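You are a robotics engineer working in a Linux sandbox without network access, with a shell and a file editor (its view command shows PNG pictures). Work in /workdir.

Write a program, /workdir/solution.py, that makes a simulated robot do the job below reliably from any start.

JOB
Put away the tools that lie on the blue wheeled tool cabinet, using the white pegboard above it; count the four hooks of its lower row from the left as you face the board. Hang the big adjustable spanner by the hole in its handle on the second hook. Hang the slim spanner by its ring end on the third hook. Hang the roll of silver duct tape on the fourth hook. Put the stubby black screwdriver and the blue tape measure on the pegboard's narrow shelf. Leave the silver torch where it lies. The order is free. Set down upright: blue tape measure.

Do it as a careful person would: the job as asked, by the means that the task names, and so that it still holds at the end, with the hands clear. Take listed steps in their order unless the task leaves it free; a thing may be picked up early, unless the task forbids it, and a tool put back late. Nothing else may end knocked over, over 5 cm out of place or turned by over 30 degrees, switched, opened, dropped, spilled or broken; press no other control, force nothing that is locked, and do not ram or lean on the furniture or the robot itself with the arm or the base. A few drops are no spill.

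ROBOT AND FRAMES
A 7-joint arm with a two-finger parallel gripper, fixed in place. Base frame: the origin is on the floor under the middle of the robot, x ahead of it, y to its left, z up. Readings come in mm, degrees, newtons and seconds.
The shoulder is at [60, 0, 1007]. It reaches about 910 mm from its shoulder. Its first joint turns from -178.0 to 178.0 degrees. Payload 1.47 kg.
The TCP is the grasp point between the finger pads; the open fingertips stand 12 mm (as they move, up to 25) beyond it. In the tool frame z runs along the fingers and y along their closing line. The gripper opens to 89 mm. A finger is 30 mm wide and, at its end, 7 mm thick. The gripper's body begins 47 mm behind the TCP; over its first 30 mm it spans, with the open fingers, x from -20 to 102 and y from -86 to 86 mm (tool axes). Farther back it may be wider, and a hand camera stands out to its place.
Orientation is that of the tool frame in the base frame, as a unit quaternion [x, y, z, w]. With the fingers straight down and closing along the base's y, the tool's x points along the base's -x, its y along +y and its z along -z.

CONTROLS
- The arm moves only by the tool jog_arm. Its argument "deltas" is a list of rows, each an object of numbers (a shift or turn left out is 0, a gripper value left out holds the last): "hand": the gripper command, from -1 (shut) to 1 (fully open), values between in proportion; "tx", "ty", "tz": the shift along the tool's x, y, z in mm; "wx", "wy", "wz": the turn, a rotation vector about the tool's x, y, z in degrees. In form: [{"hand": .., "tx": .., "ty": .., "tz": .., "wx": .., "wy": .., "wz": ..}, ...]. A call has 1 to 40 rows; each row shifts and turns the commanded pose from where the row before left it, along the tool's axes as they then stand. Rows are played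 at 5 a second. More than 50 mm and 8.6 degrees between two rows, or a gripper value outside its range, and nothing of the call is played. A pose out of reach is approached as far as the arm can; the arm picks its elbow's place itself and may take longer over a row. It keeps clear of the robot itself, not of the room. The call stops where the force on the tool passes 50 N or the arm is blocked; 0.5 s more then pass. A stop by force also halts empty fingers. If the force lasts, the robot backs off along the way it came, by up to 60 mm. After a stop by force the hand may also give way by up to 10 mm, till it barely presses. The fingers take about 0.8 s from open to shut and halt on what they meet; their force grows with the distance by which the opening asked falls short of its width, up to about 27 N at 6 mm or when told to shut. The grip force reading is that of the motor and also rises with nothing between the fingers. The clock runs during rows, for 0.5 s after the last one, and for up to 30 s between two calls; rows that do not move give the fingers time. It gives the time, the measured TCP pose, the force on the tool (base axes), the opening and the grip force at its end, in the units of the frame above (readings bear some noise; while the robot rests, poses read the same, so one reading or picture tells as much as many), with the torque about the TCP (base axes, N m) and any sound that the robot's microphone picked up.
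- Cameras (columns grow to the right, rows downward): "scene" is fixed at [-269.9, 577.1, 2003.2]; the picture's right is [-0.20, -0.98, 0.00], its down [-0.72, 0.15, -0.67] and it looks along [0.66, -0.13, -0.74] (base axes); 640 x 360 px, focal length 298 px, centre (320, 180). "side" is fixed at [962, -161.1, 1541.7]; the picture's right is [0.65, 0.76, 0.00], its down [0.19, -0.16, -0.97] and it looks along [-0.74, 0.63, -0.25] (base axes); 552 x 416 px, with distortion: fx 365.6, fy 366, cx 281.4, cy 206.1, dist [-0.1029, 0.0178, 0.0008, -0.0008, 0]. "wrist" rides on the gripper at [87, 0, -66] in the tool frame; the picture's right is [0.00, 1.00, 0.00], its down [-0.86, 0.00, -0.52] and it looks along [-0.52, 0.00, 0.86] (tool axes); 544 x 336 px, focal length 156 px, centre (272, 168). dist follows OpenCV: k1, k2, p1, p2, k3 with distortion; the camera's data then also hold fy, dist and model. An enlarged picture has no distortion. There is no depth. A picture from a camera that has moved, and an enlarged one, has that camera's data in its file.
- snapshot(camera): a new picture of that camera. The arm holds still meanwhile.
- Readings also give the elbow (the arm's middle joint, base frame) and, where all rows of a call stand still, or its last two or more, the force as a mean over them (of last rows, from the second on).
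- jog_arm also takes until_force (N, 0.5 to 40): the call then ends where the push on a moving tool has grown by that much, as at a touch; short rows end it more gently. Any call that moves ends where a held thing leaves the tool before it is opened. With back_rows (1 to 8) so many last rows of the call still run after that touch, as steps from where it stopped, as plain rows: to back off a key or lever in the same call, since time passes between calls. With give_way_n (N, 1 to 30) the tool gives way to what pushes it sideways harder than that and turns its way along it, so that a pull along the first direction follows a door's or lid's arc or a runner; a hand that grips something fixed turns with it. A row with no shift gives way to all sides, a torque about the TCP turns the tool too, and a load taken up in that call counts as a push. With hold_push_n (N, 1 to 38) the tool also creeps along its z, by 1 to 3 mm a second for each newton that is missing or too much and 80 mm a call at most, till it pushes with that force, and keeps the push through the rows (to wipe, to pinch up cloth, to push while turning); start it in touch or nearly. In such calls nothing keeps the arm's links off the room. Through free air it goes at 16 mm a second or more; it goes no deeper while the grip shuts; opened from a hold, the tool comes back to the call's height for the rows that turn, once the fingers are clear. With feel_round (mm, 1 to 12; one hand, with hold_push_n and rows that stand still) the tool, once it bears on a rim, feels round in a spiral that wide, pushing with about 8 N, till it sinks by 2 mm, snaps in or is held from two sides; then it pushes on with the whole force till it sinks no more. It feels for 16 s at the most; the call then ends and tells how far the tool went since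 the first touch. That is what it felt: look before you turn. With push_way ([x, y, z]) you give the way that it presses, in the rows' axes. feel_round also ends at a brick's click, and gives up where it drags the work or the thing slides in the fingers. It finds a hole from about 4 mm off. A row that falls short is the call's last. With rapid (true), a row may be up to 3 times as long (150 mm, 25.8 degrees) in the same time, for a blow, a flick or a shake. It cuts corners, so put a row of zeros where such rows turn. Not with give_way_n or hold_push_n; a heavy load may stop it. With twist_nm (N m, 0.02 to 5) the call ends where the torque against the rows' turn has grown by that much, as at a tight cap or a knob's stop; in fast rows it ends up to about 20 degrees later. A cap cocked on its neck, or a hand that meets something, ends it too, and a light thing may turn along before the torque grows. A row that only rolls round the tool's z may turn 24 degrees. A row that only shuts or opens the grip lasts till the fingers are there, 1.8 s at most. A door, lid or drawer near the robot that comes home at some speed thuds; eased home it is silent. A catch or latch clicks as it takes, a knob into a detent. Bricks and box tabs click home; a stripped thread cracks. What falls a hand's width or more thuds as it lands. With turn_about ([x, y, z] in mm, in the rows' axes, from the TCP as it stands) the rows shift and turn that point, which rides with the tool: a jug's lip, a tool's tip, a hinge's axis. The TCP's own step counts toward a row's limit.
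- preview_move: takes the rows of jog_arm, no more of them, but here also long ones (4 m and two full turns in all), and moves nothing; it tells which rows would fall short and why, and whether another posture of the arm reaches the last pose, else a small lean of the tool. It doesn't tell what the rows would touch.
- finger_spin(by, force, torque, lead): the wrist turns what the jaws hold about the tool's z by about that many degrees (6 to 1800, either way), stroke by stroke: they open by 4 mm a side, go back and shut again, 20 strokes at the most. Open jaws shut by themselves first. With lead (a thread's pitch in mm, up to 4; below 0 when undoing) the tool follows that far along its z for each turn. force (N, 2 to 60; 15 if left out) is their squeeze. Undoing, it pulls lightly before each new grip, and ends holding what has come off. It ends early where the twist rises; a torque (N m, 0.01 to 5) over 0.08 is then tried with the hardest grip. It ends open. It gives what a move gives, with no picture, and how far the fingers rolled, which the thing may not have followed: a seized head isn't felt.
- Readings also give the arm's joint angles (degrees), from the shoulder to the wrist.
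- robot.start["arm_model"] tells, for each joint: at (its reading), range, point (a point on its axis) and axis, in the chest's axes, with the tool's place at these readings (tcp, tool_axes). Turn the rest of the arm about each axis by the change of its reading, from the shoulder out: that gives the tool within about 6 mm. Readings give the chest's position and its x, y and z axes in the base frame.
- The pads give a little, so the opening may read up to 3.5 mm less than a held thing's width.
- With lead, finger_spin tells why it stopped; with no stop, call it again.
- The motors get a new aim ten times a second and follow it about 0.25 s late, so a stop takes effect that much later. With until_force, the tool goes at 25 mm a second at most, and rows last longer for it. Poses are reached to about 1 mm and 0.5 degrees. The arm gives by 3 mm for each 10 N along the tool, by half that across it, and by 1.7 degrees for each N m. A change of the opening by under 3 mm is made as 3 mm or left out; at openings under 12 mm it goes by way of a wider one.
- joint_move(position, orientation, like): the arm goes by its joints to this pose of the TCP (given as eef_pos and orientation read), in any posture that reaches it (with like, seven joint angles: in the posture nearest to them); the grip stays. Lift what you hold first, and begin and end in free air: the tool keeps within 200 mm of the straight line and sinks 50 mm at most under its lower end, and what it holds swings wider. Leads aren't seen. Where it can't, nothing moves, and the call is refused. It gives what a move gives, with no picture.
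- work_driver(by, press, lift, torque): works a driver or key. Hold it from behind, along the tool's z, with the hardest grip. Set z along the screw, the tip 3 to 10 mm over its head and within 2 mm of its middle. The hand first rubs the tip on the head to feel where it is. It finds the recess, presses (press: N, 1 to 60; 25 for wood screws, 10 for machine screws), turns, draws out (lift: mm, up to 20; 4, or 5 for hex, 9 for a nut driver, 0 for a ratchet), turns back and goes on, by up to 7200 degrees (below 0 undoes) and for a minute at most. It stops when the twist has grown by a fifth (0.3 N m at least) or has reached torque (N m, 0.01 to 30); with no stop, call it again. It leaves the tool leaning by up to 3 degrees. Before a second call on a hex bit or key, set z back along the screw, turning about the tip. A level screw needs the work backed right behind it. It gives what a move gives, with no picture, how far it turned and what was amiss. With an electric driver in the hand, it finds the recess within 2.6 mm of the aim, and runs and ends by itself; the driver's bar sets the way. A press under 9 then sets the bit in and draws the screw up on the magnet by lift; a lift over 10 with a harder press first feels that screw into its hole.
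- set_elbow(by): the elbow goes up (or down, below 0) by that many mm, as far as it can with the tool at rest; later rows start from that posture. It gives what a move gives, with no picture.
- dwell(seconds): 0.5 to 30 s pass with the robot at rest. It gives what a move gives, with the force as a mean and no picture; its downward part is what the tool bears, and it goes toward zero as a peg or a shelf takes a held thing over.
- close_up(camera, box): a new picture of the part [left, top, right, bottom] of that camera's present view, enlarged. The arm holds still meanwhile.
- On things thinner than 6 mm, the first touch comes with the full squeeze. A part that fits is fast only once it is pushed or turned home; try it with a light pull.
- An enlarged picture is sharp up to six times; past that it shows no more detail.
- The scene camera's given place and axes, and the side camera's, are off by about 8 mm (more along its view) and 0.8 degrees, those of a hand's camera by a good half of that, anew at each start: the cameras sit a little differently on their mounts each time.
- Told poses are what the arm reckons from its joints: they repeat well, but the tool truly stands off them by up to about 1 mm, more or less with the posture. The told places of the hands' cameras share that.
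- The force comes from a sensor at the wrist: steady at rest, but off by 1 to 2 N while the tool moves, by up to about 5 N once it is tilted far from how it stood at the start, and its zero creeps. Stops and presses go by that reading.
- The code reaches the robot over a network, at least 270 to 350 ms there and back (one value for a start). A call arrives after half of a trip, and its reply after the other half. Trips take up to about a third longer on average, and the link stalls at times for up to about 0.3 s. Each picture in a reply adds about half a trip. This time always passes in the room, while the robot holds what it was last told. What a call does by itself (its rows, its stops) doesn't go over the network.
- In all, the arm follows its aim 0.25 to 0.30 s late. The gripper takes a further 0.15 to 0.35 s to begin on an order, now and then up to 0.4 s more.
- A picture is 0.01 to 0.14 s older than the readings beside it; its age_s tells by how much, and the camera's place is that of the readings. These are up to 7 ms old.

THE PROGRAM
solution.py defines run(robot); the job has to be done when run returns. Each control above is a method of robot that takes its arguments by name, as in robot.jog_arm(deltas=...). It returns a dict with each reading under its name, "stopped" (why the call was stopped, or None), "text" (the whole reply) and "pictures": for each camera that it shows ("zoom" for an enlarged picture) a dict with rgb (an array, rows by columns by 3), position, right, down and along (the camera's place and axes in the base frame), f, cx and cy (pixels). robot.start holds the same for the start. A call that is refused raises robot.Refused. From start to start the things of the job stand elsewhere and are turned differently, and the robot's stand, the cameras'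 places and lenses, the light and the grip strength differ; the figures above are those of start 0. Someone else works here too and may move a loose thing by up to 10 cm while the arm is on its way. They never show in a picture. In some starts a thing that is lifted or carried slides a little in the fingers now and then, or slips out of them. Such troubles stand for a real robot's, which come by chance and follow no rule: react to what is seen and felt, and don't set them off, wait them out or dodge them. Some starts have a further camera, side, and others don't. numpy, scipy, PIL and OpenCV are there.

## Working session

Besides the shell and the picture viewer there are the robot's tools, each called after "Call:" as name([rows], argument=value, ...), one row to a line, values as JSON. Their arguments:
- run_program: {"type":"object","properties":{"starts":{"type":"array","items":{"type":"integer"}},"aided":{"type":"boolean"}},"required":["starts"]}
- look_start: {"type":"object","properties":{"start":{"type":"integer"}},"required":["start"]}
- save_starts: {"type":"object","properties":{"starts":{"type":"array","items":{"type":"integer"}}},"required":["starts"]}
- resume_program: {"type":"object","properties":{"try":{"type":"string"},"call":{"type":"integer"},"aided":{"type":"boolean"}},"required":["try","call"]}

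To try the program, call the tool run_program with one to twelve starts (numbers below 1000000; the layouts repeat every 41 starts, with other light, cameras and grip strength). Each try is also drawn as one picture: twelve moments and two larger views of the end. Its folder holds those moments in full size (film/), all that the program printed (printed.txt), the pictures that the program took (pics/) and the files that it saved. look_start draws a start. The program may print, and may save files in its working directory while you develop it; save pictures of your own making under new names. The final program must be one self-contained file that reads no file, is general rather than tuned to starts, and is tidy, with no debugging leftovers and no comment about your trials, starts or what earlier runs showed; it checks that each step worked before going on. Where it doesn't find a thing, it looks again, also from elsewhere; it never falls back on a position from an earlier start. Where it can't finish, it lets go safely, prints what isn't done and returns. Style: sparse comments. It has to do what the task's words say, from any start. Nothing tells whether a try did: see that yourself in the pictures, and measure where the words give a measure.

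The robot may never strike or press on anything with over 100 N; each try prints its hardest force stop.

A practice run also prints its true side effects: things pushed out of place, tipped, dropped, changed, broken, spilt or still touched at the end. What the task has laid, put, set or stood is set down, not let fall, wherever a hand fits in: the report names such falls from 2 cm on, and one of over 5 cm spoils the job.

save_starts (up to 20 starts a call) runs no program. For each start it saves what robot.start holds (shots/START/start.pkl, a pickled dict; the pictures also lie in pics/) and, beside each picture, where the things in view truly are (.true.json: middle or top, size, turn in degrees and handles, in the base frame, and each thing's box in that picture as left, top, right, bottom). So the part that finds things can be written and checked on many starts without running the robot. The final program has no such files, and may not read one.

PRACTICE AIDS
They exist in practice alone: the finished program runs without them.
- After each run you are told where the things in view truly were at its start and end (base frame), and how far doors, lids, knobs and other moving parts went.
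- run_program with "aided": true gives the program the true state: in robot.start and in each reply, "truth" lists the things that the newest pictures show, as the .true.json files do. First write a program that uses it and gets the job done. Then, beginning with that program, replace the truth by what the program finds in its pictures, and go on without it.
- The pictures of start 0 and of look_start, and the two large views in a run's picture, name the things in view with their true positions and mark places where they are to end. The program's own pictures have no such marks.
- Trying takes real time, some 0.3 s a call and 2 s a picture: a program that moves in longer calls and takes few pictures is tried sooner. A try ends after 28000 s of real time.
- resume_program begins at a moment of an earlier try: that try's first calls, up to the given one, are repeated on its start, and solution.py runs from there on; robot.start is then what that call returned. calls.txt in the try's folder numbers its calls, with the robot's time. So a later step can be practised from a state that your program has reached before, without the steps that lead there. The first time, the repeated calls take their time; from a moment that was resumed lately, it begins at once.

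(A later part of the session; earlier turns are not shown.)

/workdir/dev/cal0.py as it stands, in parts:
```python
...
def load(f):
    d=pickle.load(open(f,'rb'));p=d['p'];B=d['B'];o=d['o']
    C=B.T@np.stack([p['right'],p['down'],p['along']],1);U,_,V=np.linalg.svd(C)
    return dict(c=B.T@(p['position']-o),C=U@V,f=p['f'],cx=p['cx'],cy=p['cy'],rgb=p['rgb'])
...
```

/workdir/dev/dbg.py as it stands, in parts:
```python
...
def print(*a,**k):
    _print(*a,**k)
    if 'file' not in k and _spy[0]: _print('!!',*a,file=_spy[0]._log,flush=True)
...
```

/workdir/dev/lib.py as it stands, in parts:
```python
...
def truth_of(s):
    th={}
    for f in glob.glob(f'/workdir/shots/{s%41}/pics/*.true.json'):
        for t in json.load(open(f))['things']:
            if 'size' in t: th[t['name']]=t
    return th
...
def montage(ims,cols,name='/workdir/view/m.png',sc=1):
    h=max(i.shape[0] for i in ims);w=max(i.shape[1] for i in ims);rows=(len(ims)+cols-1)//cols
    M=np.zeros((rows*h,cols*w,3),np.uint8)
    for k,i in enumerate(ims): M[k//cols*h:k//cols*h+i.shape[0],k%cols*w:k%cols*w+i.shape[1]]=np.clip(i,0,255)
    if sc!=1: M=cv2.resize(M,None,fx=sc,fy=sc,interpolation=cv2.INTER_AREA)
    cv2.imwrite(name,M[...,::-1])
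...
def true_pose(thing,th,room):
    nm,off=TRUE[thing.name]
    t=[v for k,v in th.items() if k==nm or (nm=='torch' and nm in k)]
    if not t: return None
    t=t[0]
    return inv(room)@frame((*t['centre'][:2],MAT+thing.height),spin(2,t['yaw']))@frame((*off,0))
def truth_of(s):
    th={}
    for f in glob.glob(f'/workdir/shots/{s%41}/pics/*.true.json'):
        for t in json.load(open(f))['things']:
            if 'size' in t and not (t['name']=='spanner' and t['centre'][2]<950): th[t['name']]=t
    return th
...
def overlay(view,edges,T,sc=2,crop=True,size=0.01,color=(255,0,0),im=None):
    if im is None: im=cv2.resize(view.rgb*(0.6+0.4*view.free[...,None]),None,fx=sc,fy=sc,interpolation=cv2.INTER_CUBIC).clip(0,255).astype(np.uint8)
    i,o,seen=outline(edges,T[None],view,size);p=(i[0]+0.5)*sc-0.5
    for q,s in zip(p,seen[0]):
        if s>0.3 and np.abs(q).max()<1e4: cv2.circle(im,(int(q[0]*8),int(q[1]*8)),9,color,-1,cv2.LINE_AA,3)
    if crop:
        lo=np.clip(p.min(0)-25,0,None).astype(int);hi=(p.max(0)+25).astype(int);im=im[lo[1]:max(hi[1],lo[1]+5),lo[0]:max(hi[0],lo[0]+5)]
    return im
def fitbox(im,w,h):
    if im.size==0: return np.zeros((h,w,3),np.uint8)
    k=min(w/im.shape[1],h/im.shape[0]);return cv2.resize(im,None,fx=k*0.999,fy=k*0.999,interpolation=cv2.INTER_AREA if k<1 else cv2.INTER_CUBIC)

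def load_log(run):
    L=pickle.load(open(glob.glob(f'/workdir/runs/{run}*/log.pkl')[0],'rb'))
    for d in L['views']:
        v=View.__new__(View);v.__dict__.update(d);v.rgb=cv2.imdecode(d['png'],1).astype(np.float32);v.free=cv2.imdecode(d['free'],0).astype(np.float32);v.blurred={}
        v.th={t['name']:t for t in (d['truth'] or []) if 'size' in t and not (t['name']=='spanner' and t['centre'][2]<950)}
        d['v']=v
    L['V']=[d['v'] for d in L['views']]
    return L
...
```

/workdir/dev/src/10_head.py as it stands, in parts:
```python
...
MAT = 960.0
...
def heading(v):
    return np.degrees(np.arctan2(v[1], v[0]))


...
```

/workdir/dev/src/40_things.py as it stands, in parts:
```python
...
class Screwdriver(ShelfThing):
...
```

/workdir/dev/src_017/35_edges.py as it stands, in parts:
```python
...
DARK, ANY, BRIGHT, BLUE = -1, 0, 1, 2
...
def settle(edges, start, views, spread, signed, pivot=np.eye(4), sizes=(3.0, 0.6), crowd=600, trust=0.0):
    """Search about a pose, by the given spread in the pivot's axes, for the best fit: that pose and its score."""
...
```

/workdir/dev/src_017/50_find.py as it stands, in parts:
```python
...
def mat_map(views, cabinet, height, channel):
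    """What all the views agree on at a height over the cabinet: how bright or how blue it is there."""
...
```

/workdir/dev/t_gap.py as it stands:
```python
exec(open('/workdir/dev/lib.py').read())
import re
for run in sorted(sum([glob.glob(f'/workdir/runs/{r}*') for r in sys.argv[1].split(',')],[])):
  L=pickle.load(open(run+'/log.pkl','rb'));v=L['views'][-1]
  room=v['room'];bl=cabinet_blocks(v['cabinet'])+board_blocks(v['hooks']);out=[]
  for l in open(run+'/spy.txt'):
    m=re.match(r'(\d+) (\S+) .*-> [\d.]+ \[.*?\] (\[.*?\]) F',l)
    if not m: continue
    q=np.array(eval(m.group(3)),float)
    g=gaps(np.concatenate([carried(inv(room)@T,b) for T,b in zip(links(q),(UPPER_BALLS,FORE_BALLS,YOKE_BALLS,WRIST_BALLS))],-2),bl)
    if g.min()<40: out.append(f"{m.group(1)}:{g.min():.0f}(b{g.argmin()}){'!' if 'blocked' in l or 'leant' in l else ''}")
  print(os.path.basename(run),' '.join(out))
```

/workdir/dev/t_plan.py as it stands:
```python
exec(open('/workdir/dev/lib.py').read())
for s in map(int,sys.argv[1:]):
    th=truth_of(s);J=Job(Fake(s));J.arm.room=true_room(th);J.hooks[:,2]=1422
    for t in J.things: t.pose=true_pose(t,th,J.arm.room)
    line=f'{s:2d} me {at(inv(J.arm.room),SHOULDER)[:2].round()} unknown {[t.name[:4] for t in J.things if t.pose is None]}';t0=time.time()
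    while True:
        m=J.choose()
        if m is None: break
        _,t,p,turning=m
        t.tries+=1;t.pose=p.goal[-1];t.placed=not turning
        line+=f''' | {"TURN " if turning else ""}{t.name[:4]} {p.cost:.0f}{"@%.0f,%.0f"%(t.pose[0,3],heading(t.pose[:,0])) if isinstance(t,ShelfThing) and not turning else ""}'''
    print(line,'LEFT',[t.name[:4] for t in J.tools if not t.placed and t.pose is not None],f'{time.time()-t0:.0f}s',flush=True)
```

Call:
run_program(starts=[6,9,12,14,15,16], aided=true)

```text
start 6: the program ran to its end; ended at 509 s after 213 calls; force stops 0; side effects: none; picture: runs/019_start6/film.png
truly, at the start (base frame, mm): stubby screwdriver middle [672.0, -81.0, 976.0], turned 78.0 degrees; pegboard shelf top [827.0, 50.0, 1228.0], turned -90.0 degrees; tape measure middle [716.0, 244.0, 993.0], turned 93.0 degrees; adjustable spanner middle [600.0, 23.0, 968.0], turned 180.0 degrees; bottom second pegboard hook top [826.0, 164.0, 1423.0], turned -90.0 degrees; spanner middle [551.0, 143.0, 964.0], turned 17.0 degrees; bottom third pegboard hook top [826.0, -64.0, 1423.0], turned -90.0 degrees; duct tape middle [515.0, 285.0, 984.0], turned 172.0 degrees; bottom right pegboard hook top [819.0, -318.0, 1423.0], turned -90.0 degrees; top tool cabinet drawer middle [569.0, 50.0, 872.0], slid to 0.0 (shut 0.0, open 375.0)
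truly, at the end (base frame, mm): stubby screwdriver middle [832.0, 52.0, 1244.0], turned 40.0 degrees; pegboard shelf top [827.0, 50.0, 1228.0], turned -90.0 degrees; tape measure middle [829.0, 253.0, 1261.0], turned 20.0 degrees; adjustable spanner middle [788.0, 165.0, 1330.0], turned -179.0 degrees; bottom second pegboard hook top [826.0, 164.0, 1423.0], turned -90.0 degrees; spanner middle [819.0, -65.0, 1341.0], turned -169.0 degrees; bottom third pegboard hook top [826.0, -64.0, 1423.0], turned -90.0 degrees; duct tape middle [821.0, -319.0, 1387.0], turned 90.0 degrees; bottom right pegboard hook top [819.0, -318.0, 1423.0], turned -90.0 degrees; wire brush middle [851.0, -140.0, 1497.0], turned 0.0 degrees; masking tape middle [852.0, 37.0, 1589.0], turned 79.0 degrees; torch middle [770.0, -177.0, 982.0], turned 0.0 degrees
truly, parts that move: top tool cabinet drawer slides from 0 (shut) to 375 (open) mm: 0 at the start, 0 to 0 on the way, 0 at the end; second tool cabinet drawer slides from 0 (shut) to 375 (open) mm: 0 at the start, 0 to 0 on the way, 0 at the end; third tool cabinet drawer slides from 0 (shut) to 375 (open) mm: 0 at the start, 0 to 0 on the way, 0 at the end; fourth tool cabinet drawer slides from 0 (shut) to 375 (open) mm: 0 at the start, 0 to 0 on the way, 0 at the end
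slim spanner: the hand met something on its way down
All five tools are put away.

start 9: the program ran to its end; ended at 460 s after 197 calls; force stops 0; side effects: none; picture: runs/019_start9/film.png
truly, at the start (base frame, mm): stubby screwdriver middle [415.0, -98.0, 976.0], turned -168.0 degrees; pegboard shelf top [727.0, 150.0, 1228.0], turned -90.0 degrees; tape measure middle [693.0, 269.0, 993.0], turned -163.0 degrees; adjustable spanner middle [500.0, 112.0, 968.0], turned -180.0 degrees; bottom second pegboard hook top [726.0, 264.0, 1423.0], turned -90.0 degrees; spanner middle [480.0, 232.0, 964.0], turned 180.0 degrees; bottom third pegboard hook top [726.0, 36.0, 1423.0], turned -90.0 degrees; duct tape middle [663.0, 416.0, 984.0], turned 60.0 degrees; bottom right pegboard hook top [719.0, -218.0, 1423.0], turned -90.0 degrees; top tool cabinet drawer middle [454.0, 150.0, 872.0], slid to 15.3 (shut 0.0, open 375.0); torch middle [670.0, -88.0, 982.0], turned 0.0 degrees; wire brush middle [751.0, -41.0, 1497.0], turned 0.0 degrees
truly, at the end (base frame, mm): stubby screwdriver middle [726.0, 150.0, 1244.0], turned -122.0 degrees; pegboard shelf top [727.0, 150.0, 1228.0], turned -90.0 degrees; tape measure middle [729.0, 354.0, 1261.0], turned -141.0 degrees; adjustable spanner middle [690.0, 266.0, 1330.0], turned 180.0 degrees; bottom second pegboard hook top [726.0, 264.0, 1423.0], turned -90.0 degrees; spanner middle [720.0, 35.0, 1341.0], turned -169.0 degrees; bottom third pegboard hook top [726.0, 36.0, 1423.0], turned -90.0 degrees; duct tape middle [723.0, -219.0, 1387.0], turned -75.0 degrees; bottom right pegboard hook top [719.0, -218.0, 1423.0], turned -90.0 degrees; wire brush middle [751.0, -41.0, 1497.0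], turned 0.0 degrees; masking tape middle [752.0, 137.0, 1589.0], turned 79.0 degrees; torch middle [670.0, -88.0, 982.0], turned 0.0 degrees
truly, parts that move: top tool cabinet drawer slides from 0 (shut) to 375 (open) mm: 15.3 at the start, 15.3 to 15.3 on the way, 15.3 at the end; second tool cabinet drawer slides from 0 (shut) to 375 (open) mm: 0 at the start, 0 to 0 on the way, 0 at the end; third tool cabinet drawer slides from 0 (shut) to 375 (open) mm: 0 at the start, 0 to 0 on the way, 0 at the end
adjustable spanner: it slipped out of the fingers
All five tools are put away.

start 12: the program ran to its end; ended at 416 s after 176 calls; force stops 0; side effects: none; picture: runs/019_start12/film.png
truly, at the start (base frame, mm): stubby screwdriver middle [532.0, -176.0, 976.0], turned -3.0 degrees; pegboard shelf top [827.0, 50.0, 1228.0], turned -90.0 degrees; tape measure middle [754.0, 11.0, 993.0], turned -132.0 degrees; adjustable spanner middle [600.0, -2.0, 968.0], turned 180.0 degrees; bottom second pegboard hook top [826.0, 164.0, 1423.0], turned -90.0 degrees; spanner middle [580.0, 118.0, 964.0], turned 180.0 degrees; bottom third pegboard hook top [826.0, -64.0, 1423.0], turned -90.0 degrees; duct tape middle [568.0, 265.0, 984.0], turned 30.0 degrees; bottom right pegboard hook top [819.0, -318.0, 1423.0], turned -90.0 degrees; top tool cabinet drawer middle [569.0, 50.0, 872.0], slid to 0.0 (shut 0.0, open 375.0)
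truly, at the end (base frame, mm): stubby screwdriver middle [831.0, 56.0, 1238.0], turned 44.0 degrees; pegboard shelf top [827.0, 50.0, 1228.0], turned -90.0 degrees; tape measure middle [830.0, 255.0, 1261.0], turned -160.0 degrees; adjustable spanner middle [789.0, 165.0, 1330.0], turned -180.0 degrees; bottom second pegboard hook top [826.0, 164.0, 1423.0], turned -90.0 degrees; spanner middle [819.0, -65.0, 1341.0], turned -170.0 degrees; bottom third pegboard hook top [826.0, -64.0, 1423.0], turned -90.0 degrees; duct tape middle [825.0, -318.0, 1387.0], turned 65.0 degrees; bottom right pegboard hook top [819.0, -318.0, 1423.0], turned -90.0 degrees; wire brush middle [851.0, -140.0, 1497.0], turned 0.0 degrees; torch middle [770.0, -202.0, 982.0], turned 0.0 degrees; masking tape middle [852.0, 37.0, 1589.0], turned 79.0 degrees
truly, parts that move: top tool cabinet drawer slides from 0 (shut) to 375 (open) mm: 0 at the start, 0 to 0 on the way, 0 at the end; second tool cabinet drawer slides from 0 (shut) to 375 (open) mm: 0 at the start, 0 to 0 on the way, 0 at the end; third tool cabinet drawer slides from 0 (shut) to 375 (open) mm: 0 at the start, 0 to 0 on the way, 0 at the end; fourth tool cabinet drawer slides from 0 (shut) to 375 (open) mm: 0 at the start, 0 to 0 on the way, 0 at the end
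screwdriver: it slipped out of the fingers
All five tools are put away.

start 14: the program ran to its end; ended at 418 s after 172 calls; force stops 0; side effects: none; picture: runs/019_start14/film.png
truly, at the start (base frame, mm): stubby screwdriver middle [476.0, -28.0, 976.0], turned -71.0 degrees; pegboard shelf top [827.0, 150.0, 1228.0], turned -90.0 degrees; tape measure middle [819.0, 205.0, 993.0], turned 77.0 degrees; adjustable spanner middle [604.0, 113.0, 968.0], turned 158.0 degrees; bottom second pegboard hook top [826.0, 264.0, 1423.0], turned -90.0 degrees; spanner middle [580.0, 240.0, 964.0], turned 180.0 degrees; bottom third pegboard hook top [826.0, 36.0, 1423.0], turned -90.0 degrees; duct tape middle [575.0, 421.0, 984.0], turned -61.0 degrees; bottom right pegboard hook top [819.0, -218.0, 1423.0], turned -90.0 degrees; top tool cabinet drawer middle [569.0, 150.0, 872.0], slid to 0.0 (shut 0.0, open 375.0)
truly, at the end (base frame, mm): stubby screwdriver middle [834.0, 155.0, 1244.0], turned 41.0 degrees; pegboard shelf top [827.0, 150.0, 1228.0], turned -90.0 degrees; tape measure middle [827.0, -56.0, 1261.0], turned 89.0 degrees; adjustable spanner middle [788.0, 267.0, 1329.0], turned 177.0 degrees; bottom second pegboard hook top [826.0, 264.0, 1423.0], turned -90.0 degrees; spanner middle [813.0, 35.0, 1341.0], turned -165.0 degrees; bottom third pegboard hook top [826.0, 36.0, 1423.0], turned -90.0 degrees; duct tape middle [821.0, -219.0, 1387.0], turned -89.0 degrees; bottom right pegboard hook top [819.0, -218.0, 1423.0], turned -90.0 degrees; wire brush middle [851.0, -40.0, 1497.0], turned 0.0 degrees; masking tape middle [852.0, 137.0, 1589.0], turned 79.0 degrees; torch middle [770.0, -80.0, 982.0], turned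 0.0 degrees
truly, parts that move: top tool cabinet drawer slides from 0 (shut) to 375 (open) mm: 0 at the start, 0 to 0 on the way, 0 at the end; second tool cabinet drawer slides from 0 (shut) to 375 (open) mm: 0 at the start, 0 to 0 on the way, 0 at the end; third tool cabinet drawer slides from 0 (shut) to 375 (open) mm: 0 at the start, 0 to 0 on the way, 0 at the end; fourth tool cabinet drawer slides from 0 (shut) to 375 (open) mm: 0 at the start, 0 to 0 on the way, 0 at the end
All five tools are put away.

start 15: the program ran to its end; ended at 477 s after 213 calls; force stops 0; side effects: none; picture: runs/019_start15/film.png
truly, at the start (base frame, mm): stubby screwdriver middle [449.0, -82.0, 976.0], turned -160.0 degrees; pegboard shelf top [777.0, 150.0, 1228.0], turned -90.0 degrees; tape measure middle [747.0, 282.0, 993.0], turned 73.0 degrees; adjustable spanner middle [550.0, 114.0, 968.0], turned 180.0 degrees; bottom second pegboard hook top [776.0, 264.0, 1423.0], turned -90.0 degrees; spanner middle [549.0, 244.0, 964.0], turned -175.0 degrees; bottom third pegboard hook top [776.0, 36.0, 1423.0], turned -90.0 degrees; duct tape middle [588.0, 387.0, 984.0], turned -87.0 degrees; bottom right pegboard hook top [769.0, -218.0, 1423.0], turned -90.0 degrees; top tool cabinet drawer middle [519.0, 150.0, 872.0], slid to 0.0 (shut 0.0, open 375.0)
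truly, at the end (base frame, mm): stubby screwdriver middle [776.0, 150.0, 1244.0], turned -131.0 degrees; pegboard shelf top [777.0, 150.0, 1228.0], turned -90.0 degrees; tape measure middle [780.0, 356.0, 1261.0], turned 40.0 degrees; adjustable spanner middle [738.0, 265.0, 1330.0], turned 177.0 degrees; bottom second pegboard hook top [776.0, 264.0, 1423.0], turned -90.0 degrees; spanner middle [769.0, 35.0, 1341.0], turned -155.0 degrees; bottom third pegboard hook top [776.0, 36.0, 1423.0], turned -90.0 degrees; duct tape middle [775.0, -218.0, 1388.0], turned -92.0 degrees; bottom right pegboard hook top [769.0, -218.0, 1423.0], turned -90.0 degrees; wire brush middle [801.0, -40.0, 1497.0], turned 0.0 degrees; masking tape middle [802.0, 137.0, 1589.0], turned 79.0 degrees; torch middle [720.0, -86.0, 982.0], turned 0.0 degrees
truly, parts that move: top tool cabinet drawer slides from 0 (shut) to 375 (open) mm: 0 at the start, 0 to 0 on the way, 0 at the end; second tool cabinet drawer slides from 0 (shut) to 375 (open) mm: 0 at the start, 0 to 0 on the way, 0 at the end; third tool cabinet drawer slides from 0 (shut) to 375 (open) mm: 0 at the start, 0 to 0 on the way, 0 at the end; fourth tool cabinet drawer slides from 0 (shut) to 375 (open) mm: 0 at the start, 0 to 0 on the way, 0 at the end
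adjustable spanner: it is not between the fingers
adjustable spanner: it slipped out of the fingers
slim spanner: it slipped out of the fingers
All five tools are put away.

start 16: the program ran to its end; ended at 472 s after 217 calls; force stops 0; side effects: none; picture: runs/019_start16/film.png
truly, at the start (base frame, mm): stubby screwdriver middle [308.0, -529.0, 976.0], turned -57.0 degrees; pegboard shelf top [549.0, -549.0, 1228.0], turned -135.0 degrees; tape measure middle [507.0, -539.0, 993.0], turned -26.0 degrees; adjustable spanner middle [373.0, -404.0, 968.0], turned 135.0 degrees; bottom second pegboard hook top [629.0, -468.0, 1423.0], turned -135.0 degrees; spanner middle [444.0, -305.0, 964.0], turned 135.0 degrees; bottom third pegboard hook top [468.0, -629.0, 1423.0], turned -135.0 degrees; duct tape middle [556.0, -231.0, 984.0], turned 59.0 degrees; bottom right pegboard hook top [283.0, -804.0, 1423.0], turned -135.0 degrees
truly, at the end (base frame, mm): stubby screwdriver middle [308.0, -529.0, 976.0], turned -57.0 degrees; pegboard shelf top [549.0, -549.0, 1228.0], turned -135.0 degrees; tape measure middle [577.0, -526.0, 1261.0], turned -45.0 degrees; adjustable spanner middle [603.0, -440.0, 1329.0], turned 132.0 degrees; bottom second pegboard hook top [629.0, -468.0, 1423.0], turned -135.0 degrees; spanner middle [462.0, -624.0, 1341.0], turned 159.0 degrees; bottom third pegboard hook top [468.0, -629.0, 1423.0], turned -135.0 degrees; duct tape middle [286.0, -807.0, 1387.0], turned 35.0 degrees; bottom right pegboard hook top [283.0, -804.0, 1423.0], turned -135.0 degrees; wire brush middle [432.0, -701.0, 1497.0], turned -45.0 degrees; masking tape middle [558.0, -576.0, 1589.0], turned 34.0 degrees; torch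 middle [352.0, -666.0, 982.0], turned -45.0 degrees
truly, parts that move: top tool cabinet drawer slides from 0 (shut) to 375 (open) mm: 0 at the start, 0 to 0 on the way, 0 at the end; second tool cabinet drawer slides from 0 (shut) to 375 (open) mm: 0 at the start, 0 to 0 on the way, 0 at the end; third tool cabinet drawer slides from 0 (shut) to 375 (open) mm: 0 at the start, 0 to 0 on the way, 0 at the end; fourth tool cabinet drawer slides from 0 (shut) to 375 (open) mm: 0 at the start, 0 to 0 on the way, 0 at the end
tape measure: it slipped out of the fingers
Not done: screwdriver
```

```bash
cd /workdir/dev; grep -E "^#|^!!" ../runs/019_start16/spy.txt | grep -E "search|move|!!|screwdriver" | cut -c1-200 | head -50; grep -c leant ../runs/019*/spy.txt; grep -h set_elbow ../runs/019*/spy.txt | cut -c1-200; python3 t_gap.py 019; python3 - <<'EOF'
import glob,json
for s in range(40):
    v={t['name']:{k:t[k] for k in t if 'slid' in k or k in('at','value','opening','position')} for f in glob.glob(f'/workdir/shots/{s}/pics/*.true.json') for t in json.load(open(f))['things'] if 'drawer' in t['name']}
    if s==9: print([t for f in glob.glob(f'/workdir/shots/{s}/pics/*.true.json') for t in json.load(open(f))['things'] if 'drawer' in t['name']][:1])
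EOF
```

```text
# search adjustable spanner 0.88 [23.0, -184.3, 964.5] -90 [0.0, 0.0, 1.0]
# search slim spanner 0.90 [-98.2, -220.2, 964.0] -90 [0.0, 0.0, 1.0]
# search duct tape 0.80 [-230.1, -269.3, 984.0] 158 [0.0, 0.0, 1.0]
# search torch 0.70 [221.3, -105.1, 982.0] 90 [0.0, 0.0, 1.0]
# search tape measure 0.69 [22.4, -87.6, 993.5] 108 [0.0, 0.0, 1.0]
# fit 18 screwdriver survey view 12 score 0.85 sight 1.00 [0.2, 0.3, 0.0, 0.0, 0.0, 0.0]
# move tape measure 160  grip z [0.87, 0.0, -0.5] w 30 60 goal [-35.0, -47.0, 1262.0] 3s
!! tape measure: it slipped out of the fingers
# search tape measure 0.69 [30.5, -115.1, 993.5] 109 [0.0, 0.0, 1.0]
# fit 42 screwdriver survey<recover view 27 score 0.89 sight 0.98 [1.0, 0.1, 0.0, 0.0, 0.0, -0.1]
# move tape measure 166  grip z [0.87, 0.0, -0.5] w 30 60 goal [-35.0, -47.0, 1262.0] 1s
# move duct tape 216  grip z [-0.0, -0.17, -0.98] w 22 48 goal [368.0, -56.0, 1388.0] 18s
# move adjustable spanner 96  grip z [-0.34, 0.0, -0.94] w 22.0 44.0 goal [-114.0, -65.0, 1421.0] 1s
# move slim spanner 169  grip z [-0.34, 0.0, -0.94] w 13.0 35.0 goal [114.0, -54.0, 1421.0] 2s
# fit 90 screwdriver survey view 64 score 0.87 sight 1.00 [0.3, 0.3, 0.0, 0.0, 0.0, -0.1]
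# fit 104 screwdriver survey view 80 score 0.86 sight 1.00 [0.4, 0.6, 0.0, 0.0, 0.0, -0.1]
!! Not done: screwdriver
../runs/019_start12/spy.txt:0
../runs/019_start14/spy.txt:0
../runs/019_start15/spy.txt:0
../runs/019_start16/spy.txt:0
../runs/019_start6/spy.txt:0
../runs/019_start9/spy.txt:0
8 raise_elbow<travel set_elbow {'by': 102.98786811643686} -> 19.3 [58.5, -255.9, 1366.6] [-49, -40, 41, 117, -76, 5, 45] F [-0.2, 0.1, 0.0] w 88.8 None ['out of reach, approached as far as the arm can
26 raise_elbow<travel set_elbow {'by': 72.67162812399829} -> 73.8 [253.8, -319.3, 1155.5] [-8, -37, -1, 147, 60, 10, -80] F [-0.4, -0.0, 0.2] w 61.9 None ['out of reach, approached as far as the arm c
37 raise_elbow<travel set_elbow {'by': 163.8306281904736} -> 90.7 [250.2, -382.6, 1073.3] [-16, -54, -8, 156, 18, 44, -40] F [0.2, -0.5, 0.5] w 61.9 None ['out of reach, approached as far as the arm c
103 raise_elbow<travel set_elbow {'by': 62.95347268153159} -> 256.7 [-282.1, -310.9, 1428.6] [155, -28, -85, 61, 174, -27, -174] F [-0.0, -0.7, -2.0] w 21.7 None ['out of reach, approached as far as t
019_start12 
019_start14 
019_start15 
019_start16 
019_start6 60:29(b19) 66:29(b19)
019_start9 47:30(b20) 48:33(b20) 49:31(b20) 50:31(b20)
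[{'name': 'top tool cabinet drawer', 'centre': [454.0, 150.0, 872.0], 'handles': [[291.0, 150.0, 912.0]], 'moves': 'slides', 'axis': [-1.0, 0.0, 0.0], 'now': 15.3, 'shut_open': [0.0, 375.0], 'box': [157, 41, 473, 72]}]
```

View /workdir/runs/019_start12/film.png

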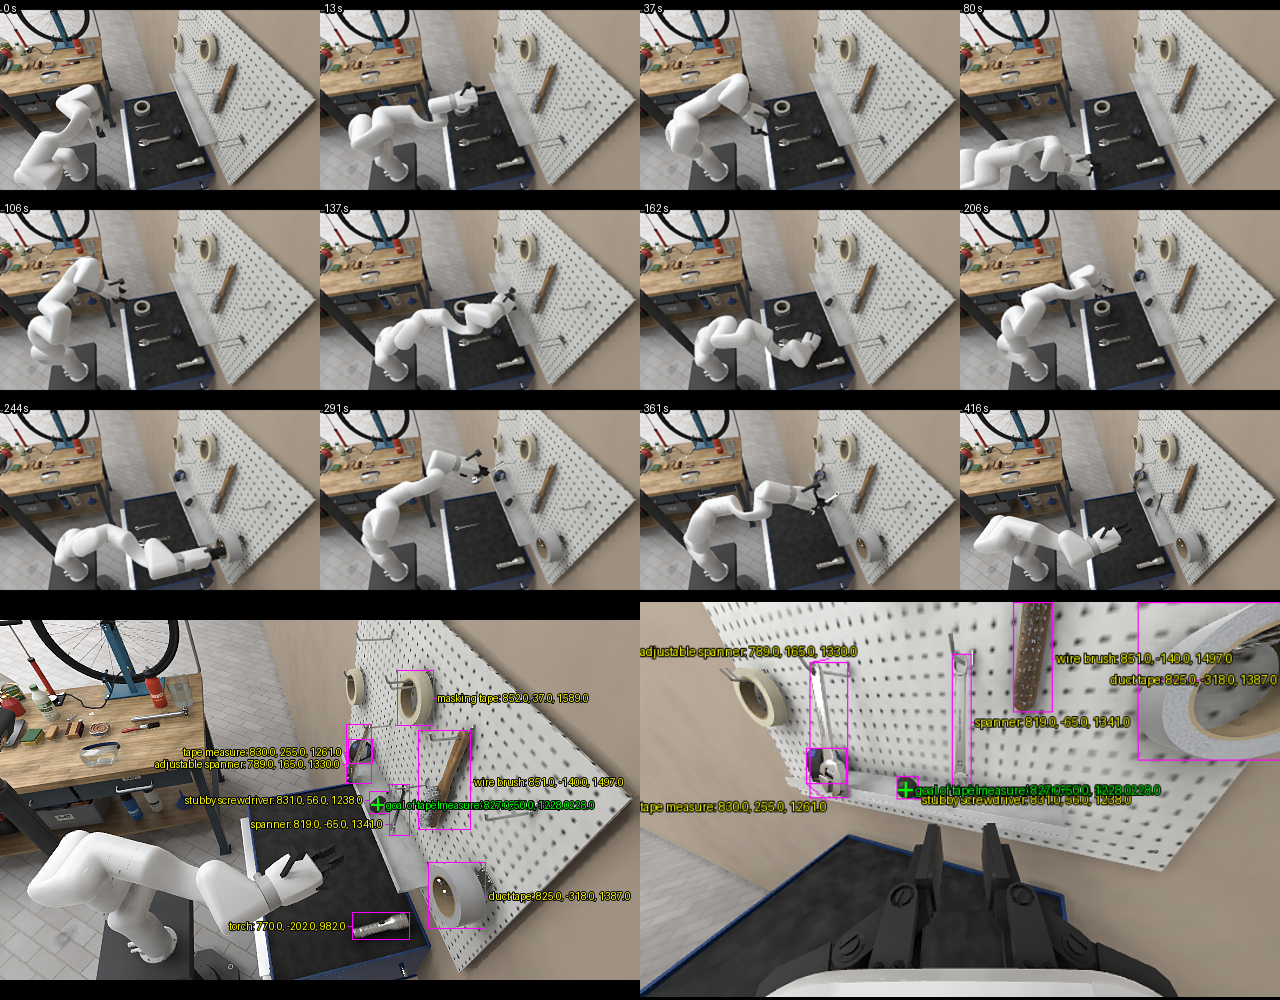

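```bash
cd /workdir/dev; python3 - <<'EOF'
import glob,json
print({s:v for s in range(40) if (v:={(t['name'][:3],t['now']) for f in glob.glob(f'/workdir/shots/{s}/pics/*.true.json') for t in json.load(open(f))['things'] if 'drawer' in t['name'] and t.get('now')})})
EOF
for f in ../runs/019*/spy.txt; do grep -q set_elbow $f && echo $f && grep -B1 -A1 set_elbow $f | sed -E "s/'sum': \{[^}]*\}//" | cut -c1-330; done; timeout 500 python3 t_plan.py 16 13 17 18 19 39| cut -c1-200
```

```text
{7: {('top', 15.3)}, 9: {('top', 15.3)}, 10: {('top', 15.3)}, 27: {('top', 15.4)}, 35: {('top', 15.5)}}
../runs/019_start15/spy.txt
7 travel<reach jog_arm {'rows': 9, } -> 16.3 [58.6, -255.9, 1366.5] [-66, -55, 61, 121, 52, -3, -62] F [-0.2, -0.3, -0.1] w 88.8 None []
8 raise_elbow<travel set_elbow {'by': 102.98786811643686} -> 19.3 [58.5, -255.9, 1366.6] [-49, -40, 41, 117, -76, 5, 45] F [-0.2, 0.1, 0.0] w 88.8 None ['out of reach, approached as far as the arm can: row 1']
9 snapshot {'camera': 'wrist'}
--
25 travel<pick jog_arm {'rows': 12, } -> 70.9 [253.6, -319.1, 1154.7] [30, -49, -46, 147, -62, 10, 14] F [-0.4, -0.0, 0.0] w 61.9 None []
26 raise_elbow<travel set_elbow {'by': 72.67162812399829} -> 73.8 [253.8, -319.3, 1155.5] [-8, -37, -1, 147, 60, 10, -80] F [-0.4, -0.0, 0.2] w 61.9 None ['out of reach, approached as far as the arm can: row 1']
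27 travel<pick jog_arm {'rows': 4, } -> 75.6 [239.3, -408.7, 1072.4] [-20, -50, -6, 157, 42, 40, -66] F [-0.2, 0.2, 0.1] w 61.9 None []
../runs/019_start9/spy.txt
36 travel<pick jog_arm {'rows': 10, } -> 88.5 [250.1, -382.7, 1073.7] [28, -73, -40, 154, -41, 54, 5] F [-0.0, -0.3, 0.4] w 61.9 None []
37 raise_elbow<travel set_elbow {'by': 163.8306281904736} -> 90.7 [250.2, -382.6, 1073.3] [-16, -54, -8, 156, 18, 44, -40] F [0.2, -0.5, 0.5] w 61.9 None ['out of reach, approached as far as the arm can: row 1']
38 close_up {'camera': 'wrist', 'box': [173, 140, 369, 261]}
--
102 travel<present jog_arm {'rows': 12, } -> 254.6 [-282.0, -310.0, 1428.6] [161, -43, -58, 69, 110, -36, -133] F [0.7, -1.0, -1.8] w 21.7 None []
103 raise_elbow<travel set_elbow {'by': 62.95347268153159} -> 256.7 [-282.1, -310.9, 1428.6] [155, -28, -85, 61, 174, -27, -174] F [-0.0, -0.7, -2.0] w 21.7 None ['out of reach, approached as far as the arm can: row 1']
104 travel<present jog_arm {'rows': 12, } -> 262.0 [-137.5, -230.5, 1611.5] [145, -31, -69, 55, 128, -5, -146] F [0.6, -0.7, -1.8] w 21.7 None []
16 me [ -42. -783.] unknown ['torc'] | scre 313@23,53 | tape 166@-205,90 | duct 214 | adju 92 | slim 168 LEFT [] 23s
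13 me [ 293. -733.] unknown ['torc'] | scre 374@-16,-42 | tape 335@205,90 | duct 177 | adju 209 | slim 163 LEFT [] 19s
17 me [ 142. -783.] unknown ['torc'] | scre 266@12,127 | tape 278@-205,120 | duct 125 | adju 144 | slim 127 LEFT [] 10s
18 me [ 208. -733.] unknown ['torc'] | scre 221@-20,-32 | tape 253@-205,-50 | duct 266 | adju 87 | slim 78 LEFT [] 5s
19 me [ 107. -783.] unknown ['torc'] | scre 302@12,127 | tape 209@-205,-60 | duct 132 | adju 97 | slim 97 LEFT [] 10s
39 me [  92. -733.] unknown ['torc'] | scre 237@-20,-32 | tape 150@-205,130 | duct 101 | adju 151 | slim 120 LEFT [] 13s
```

```bash
cd /workdir/dev; cat > t_tmp.py <<'EOF'
exec(open('/workdir/dev/lib.py').read())
L=load_log('019_start16');V=L['V']
t=Screwdriver();v=V[12];T=true_pose(t,v.th or truth_of(16),v.room);print(T[:3,3],heading(T[:,0]),v.cabinet[:3,3])
ims=[]
for v in V[6:18]:
    s=settle(t.edges,T,[v],(2,2,0,0,0,2),True,T);print(v.id,v.where[1],round(s.score,2),round(s.sight,2))
    if s.sight>0.1: ims.append(fitbox(overlay(v,t.edges,s.pose,3,True),400,300))
for f in L['fits']:
    if f['where'][0]=='screwdriver' and 'search' in f['where'][1]: print(f['views'],f['pose'][:3,3].round(),round(f['score'],2))
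montage(ims,4)
EOF
python3 t_tmp.py | head -40
```

```text
[ 151.32 -259.54  976.5 ] 77.966497866418 [  -1.15 -209.69    0.  ]
6 mat_views<survey 0.0 0.0
7 mat_views<survey 0.0 0.0
8 mat_views<survey 0.74 1.0
9 mat_views<survey 0.78 1.0
10 mat_views<survey 0.7 0.64
11 mat_views<survey 0.72 1.0
12 mat_views<survey 0.0 0.0
13 mat_views<survey 0.0 0.0
14 mat_views<survey 0.71 1.0
15 mat_views<survey 0.79 1.0
16 mat_views<survey 0.76 0.57
17 mat_views<survey 0.72 1.0
[6, 11] [-366. -423.  976.] 0.63
[6, 8, 11] [-274. -442.  976.] 0.52
[6, 8, 11] [-205. -442.  976.] 0.49
[14, 16, 17] [348. -71. 976.] 0.43
[12, 14, 17] [-306. -441.  976.] 0.51
[12, 17] [-345. -343.  976.] 0.47
[23, 24, 25, 26] [-273. -436.  976.] 0.46
[21] [ 356. -334.  976.] 0.6
[21, 22] [ 345. -244.  976.] 0.51
[29] [-331. -438.  976.] 0.61
[29] [-319. -463.  976.] 0.68
[29, 30, 32] [-336. -375.  976.] 0.48
[60, 61, 62, 63] [-273. -436.  976.] 0.45
[61, 62, 63] [-368. -429.  976.] 0.5
[58, 59] [ 331. -296.  976.] 0.56
[66, 67, 69] [-204. -439.  976.] 0.51
[66, 67, 69] [-309. -434.  976.] 0.59
[66, 67, 69] [-317. -459.  976.] 0.51
[76, 77, 78, 79] [-273. -439.  976.] 0.44
[77, 78, 79] [-368. -430.  976.] 0.51
[74, 75, 79] [ 345. -170.  976.] 0.43
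[82, 83, 85] [-308. -434.  976.] 0.6
[82, 83, 85] [-317. -458.  976.] 0.51
[82, 83, 85] [-218. -438.  976.] 0.51
```

View /workdir/view/m.png

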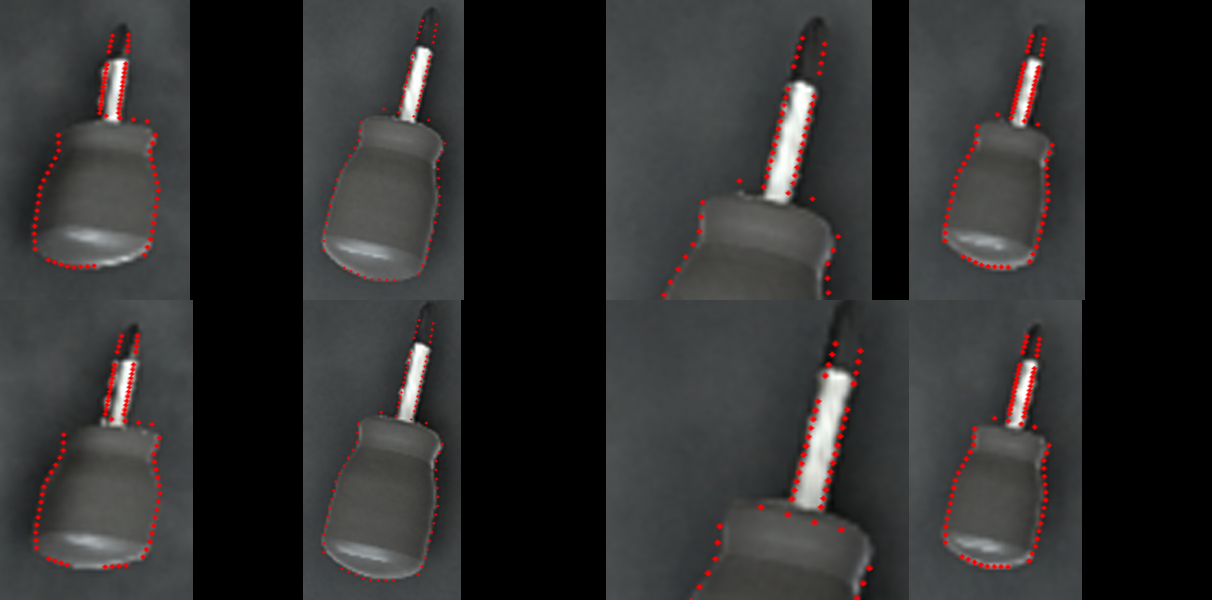

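```bash
cd /workdir/dev; cat > t_tmp.py <<'EOF'
exec(open('/workdir/dev/lib.py').read())
L=load_log('019_start16');V=L['V']
t=Screwdriver();views=V[6:12];cab=V[12].cabinet
ims=[mat_map(views,cab,MAT+16.5,BRIGHT)]+[mat_map([v],cab,MAT+16.5,BRIGHT) for v in views[2:]]+[mat_map(views,cab,MAT+12,BRIGHT)]
montage([np.repeat(i[::-1,:,None],3,2)*255 for i in ims],3,sc=1.3)
EOF
python3 t_tmp.py | head -40; cat t_search.py; cat t_bench.py
```

```text
exec(open('/workdir/dev/lib.py').read())
ims=[]
for s,d in datasets():
    things=[BigSpanner(),SlimSpanner(),DuctTape(),Torch(),TapeMeasure(),Screwdriver()]
    th=truth_of(s);th.update({t['name']:t for t in d['truth'] or [] if 'size' in t and not (t['name']=='spanner' and t['centre'][2]<950)})
    line=f'{s:3d}'
    for k,t in enumerate(things):
        T=true_pose(t,th,d['room']);t0=time.time()
        if k in (0,1,2,4): t.pose=T;continue
        vs=without(d['survey'],things[:k])
        r,e=search(t,vs,d['cabinet']);t.pose=r.pose
        err=untwist(inv(T)@r.pose) if T is not None and r.pose is not None else np.zeros(6)*np.nan
        line+=f' | {t.name[:4]} {np.linalg.norm(err[:3]):4.1f} {0 if t.name[0]=="d" else np.linalg.norm(err[3:]):4.1f} s{r.score:.2f}{" " if e is t.edges else "M"}{time.time()-t0:3.0f}s'
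    m=mat_map(vs,d['cabinet'],MAT+16.5,BRIGHT);im=np.dstack([m*255]*3).astype(np.uint8)
    for P,c in [(S,(0,0,255)) for S in bright_seeds(*t.looks()[0],vs,d['cabinet'])]+[(T,(0,255,0)),(r.pose,(255,0,0))]:
        p=((moved(inv(d['cabinet'])@P,[(0,0,0),(30,0,0)])[:,:2]+CABINET+16)/SCALE).astype(int);cv2.line(im,tuple(p[0].tolist()),tuple(p[1].tolist()),c)
    ims.append(im[::-1])
    print(line,flush=True)
montage(ims,5)
exec(open('/workdir/dev/lib.py').read())
# replay logged fits of one thing with the present model; prints errors against the truth
name=sys.argv[1];runs=sys.argv[2].split(',');cls={t.name:t for t in (TapeMeasure,Screwdriver,DuctTape)}[name]
nm,off=TRUE[name]
for run in sorted(sum([glob.glob(f'/workdir/runs/{r}*') for r in runs],[])):
  L=load_log(os.path.basename(run))
  for k,f in enumerate(L['fits']):
    w=f['where'][1]
    if f['where'][0]!=name or 'search' in w or f['spread'][0]<1: continue
    vs=[L['V'][i] for i in f['views']];t=[v.th[nm] for v in vs if nm in v.th]
    if not t: continue
    t=t[0];v=vs[0]
    T=inv(v.room)@frame(t['centre'],spin(2,t['yaw']))
    if T[:3,0]@f['pose'][:3,0]<0: T=T@turn(2,180)
    T=T@frame((*off,0))
    if 'check_hold' in w: r=settle(cls.edges,f['start'],vs,f['spread'],False,v.tool,crowd=1200,trust=0.006)
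    elif 'is_in_place' in w: r=settle(cls.edges,f['start'],vs,cls.leeway,False,f['start'],trust=0.005)
    elif 'refit<pick' in w: r=settle(cls.edges,f['start'],vs,f['spread'],True,frame(f['start'][:3,3]),crowd=1200,trust=0.006)
    else: r=on_mat(cls.edges,f['start'],vs,f['spread'][0])
    n=settle(cls.edges,T,vs,(.5,.5,.5,.5,.5,.5),f['signed'],T,(1.5,.6),100,0.01)
    print(os.path.basename(run)[4:],k,w[:24].ljust(24),'old',untwist(inv(T)@f['pose']).round(1),f"{f['score']:.2f}",' new',untwist(inv(T)@r.pose).round(1),f'{r.score:.2f} s{r.sight:.2f} true {n.score:.2f}')
```

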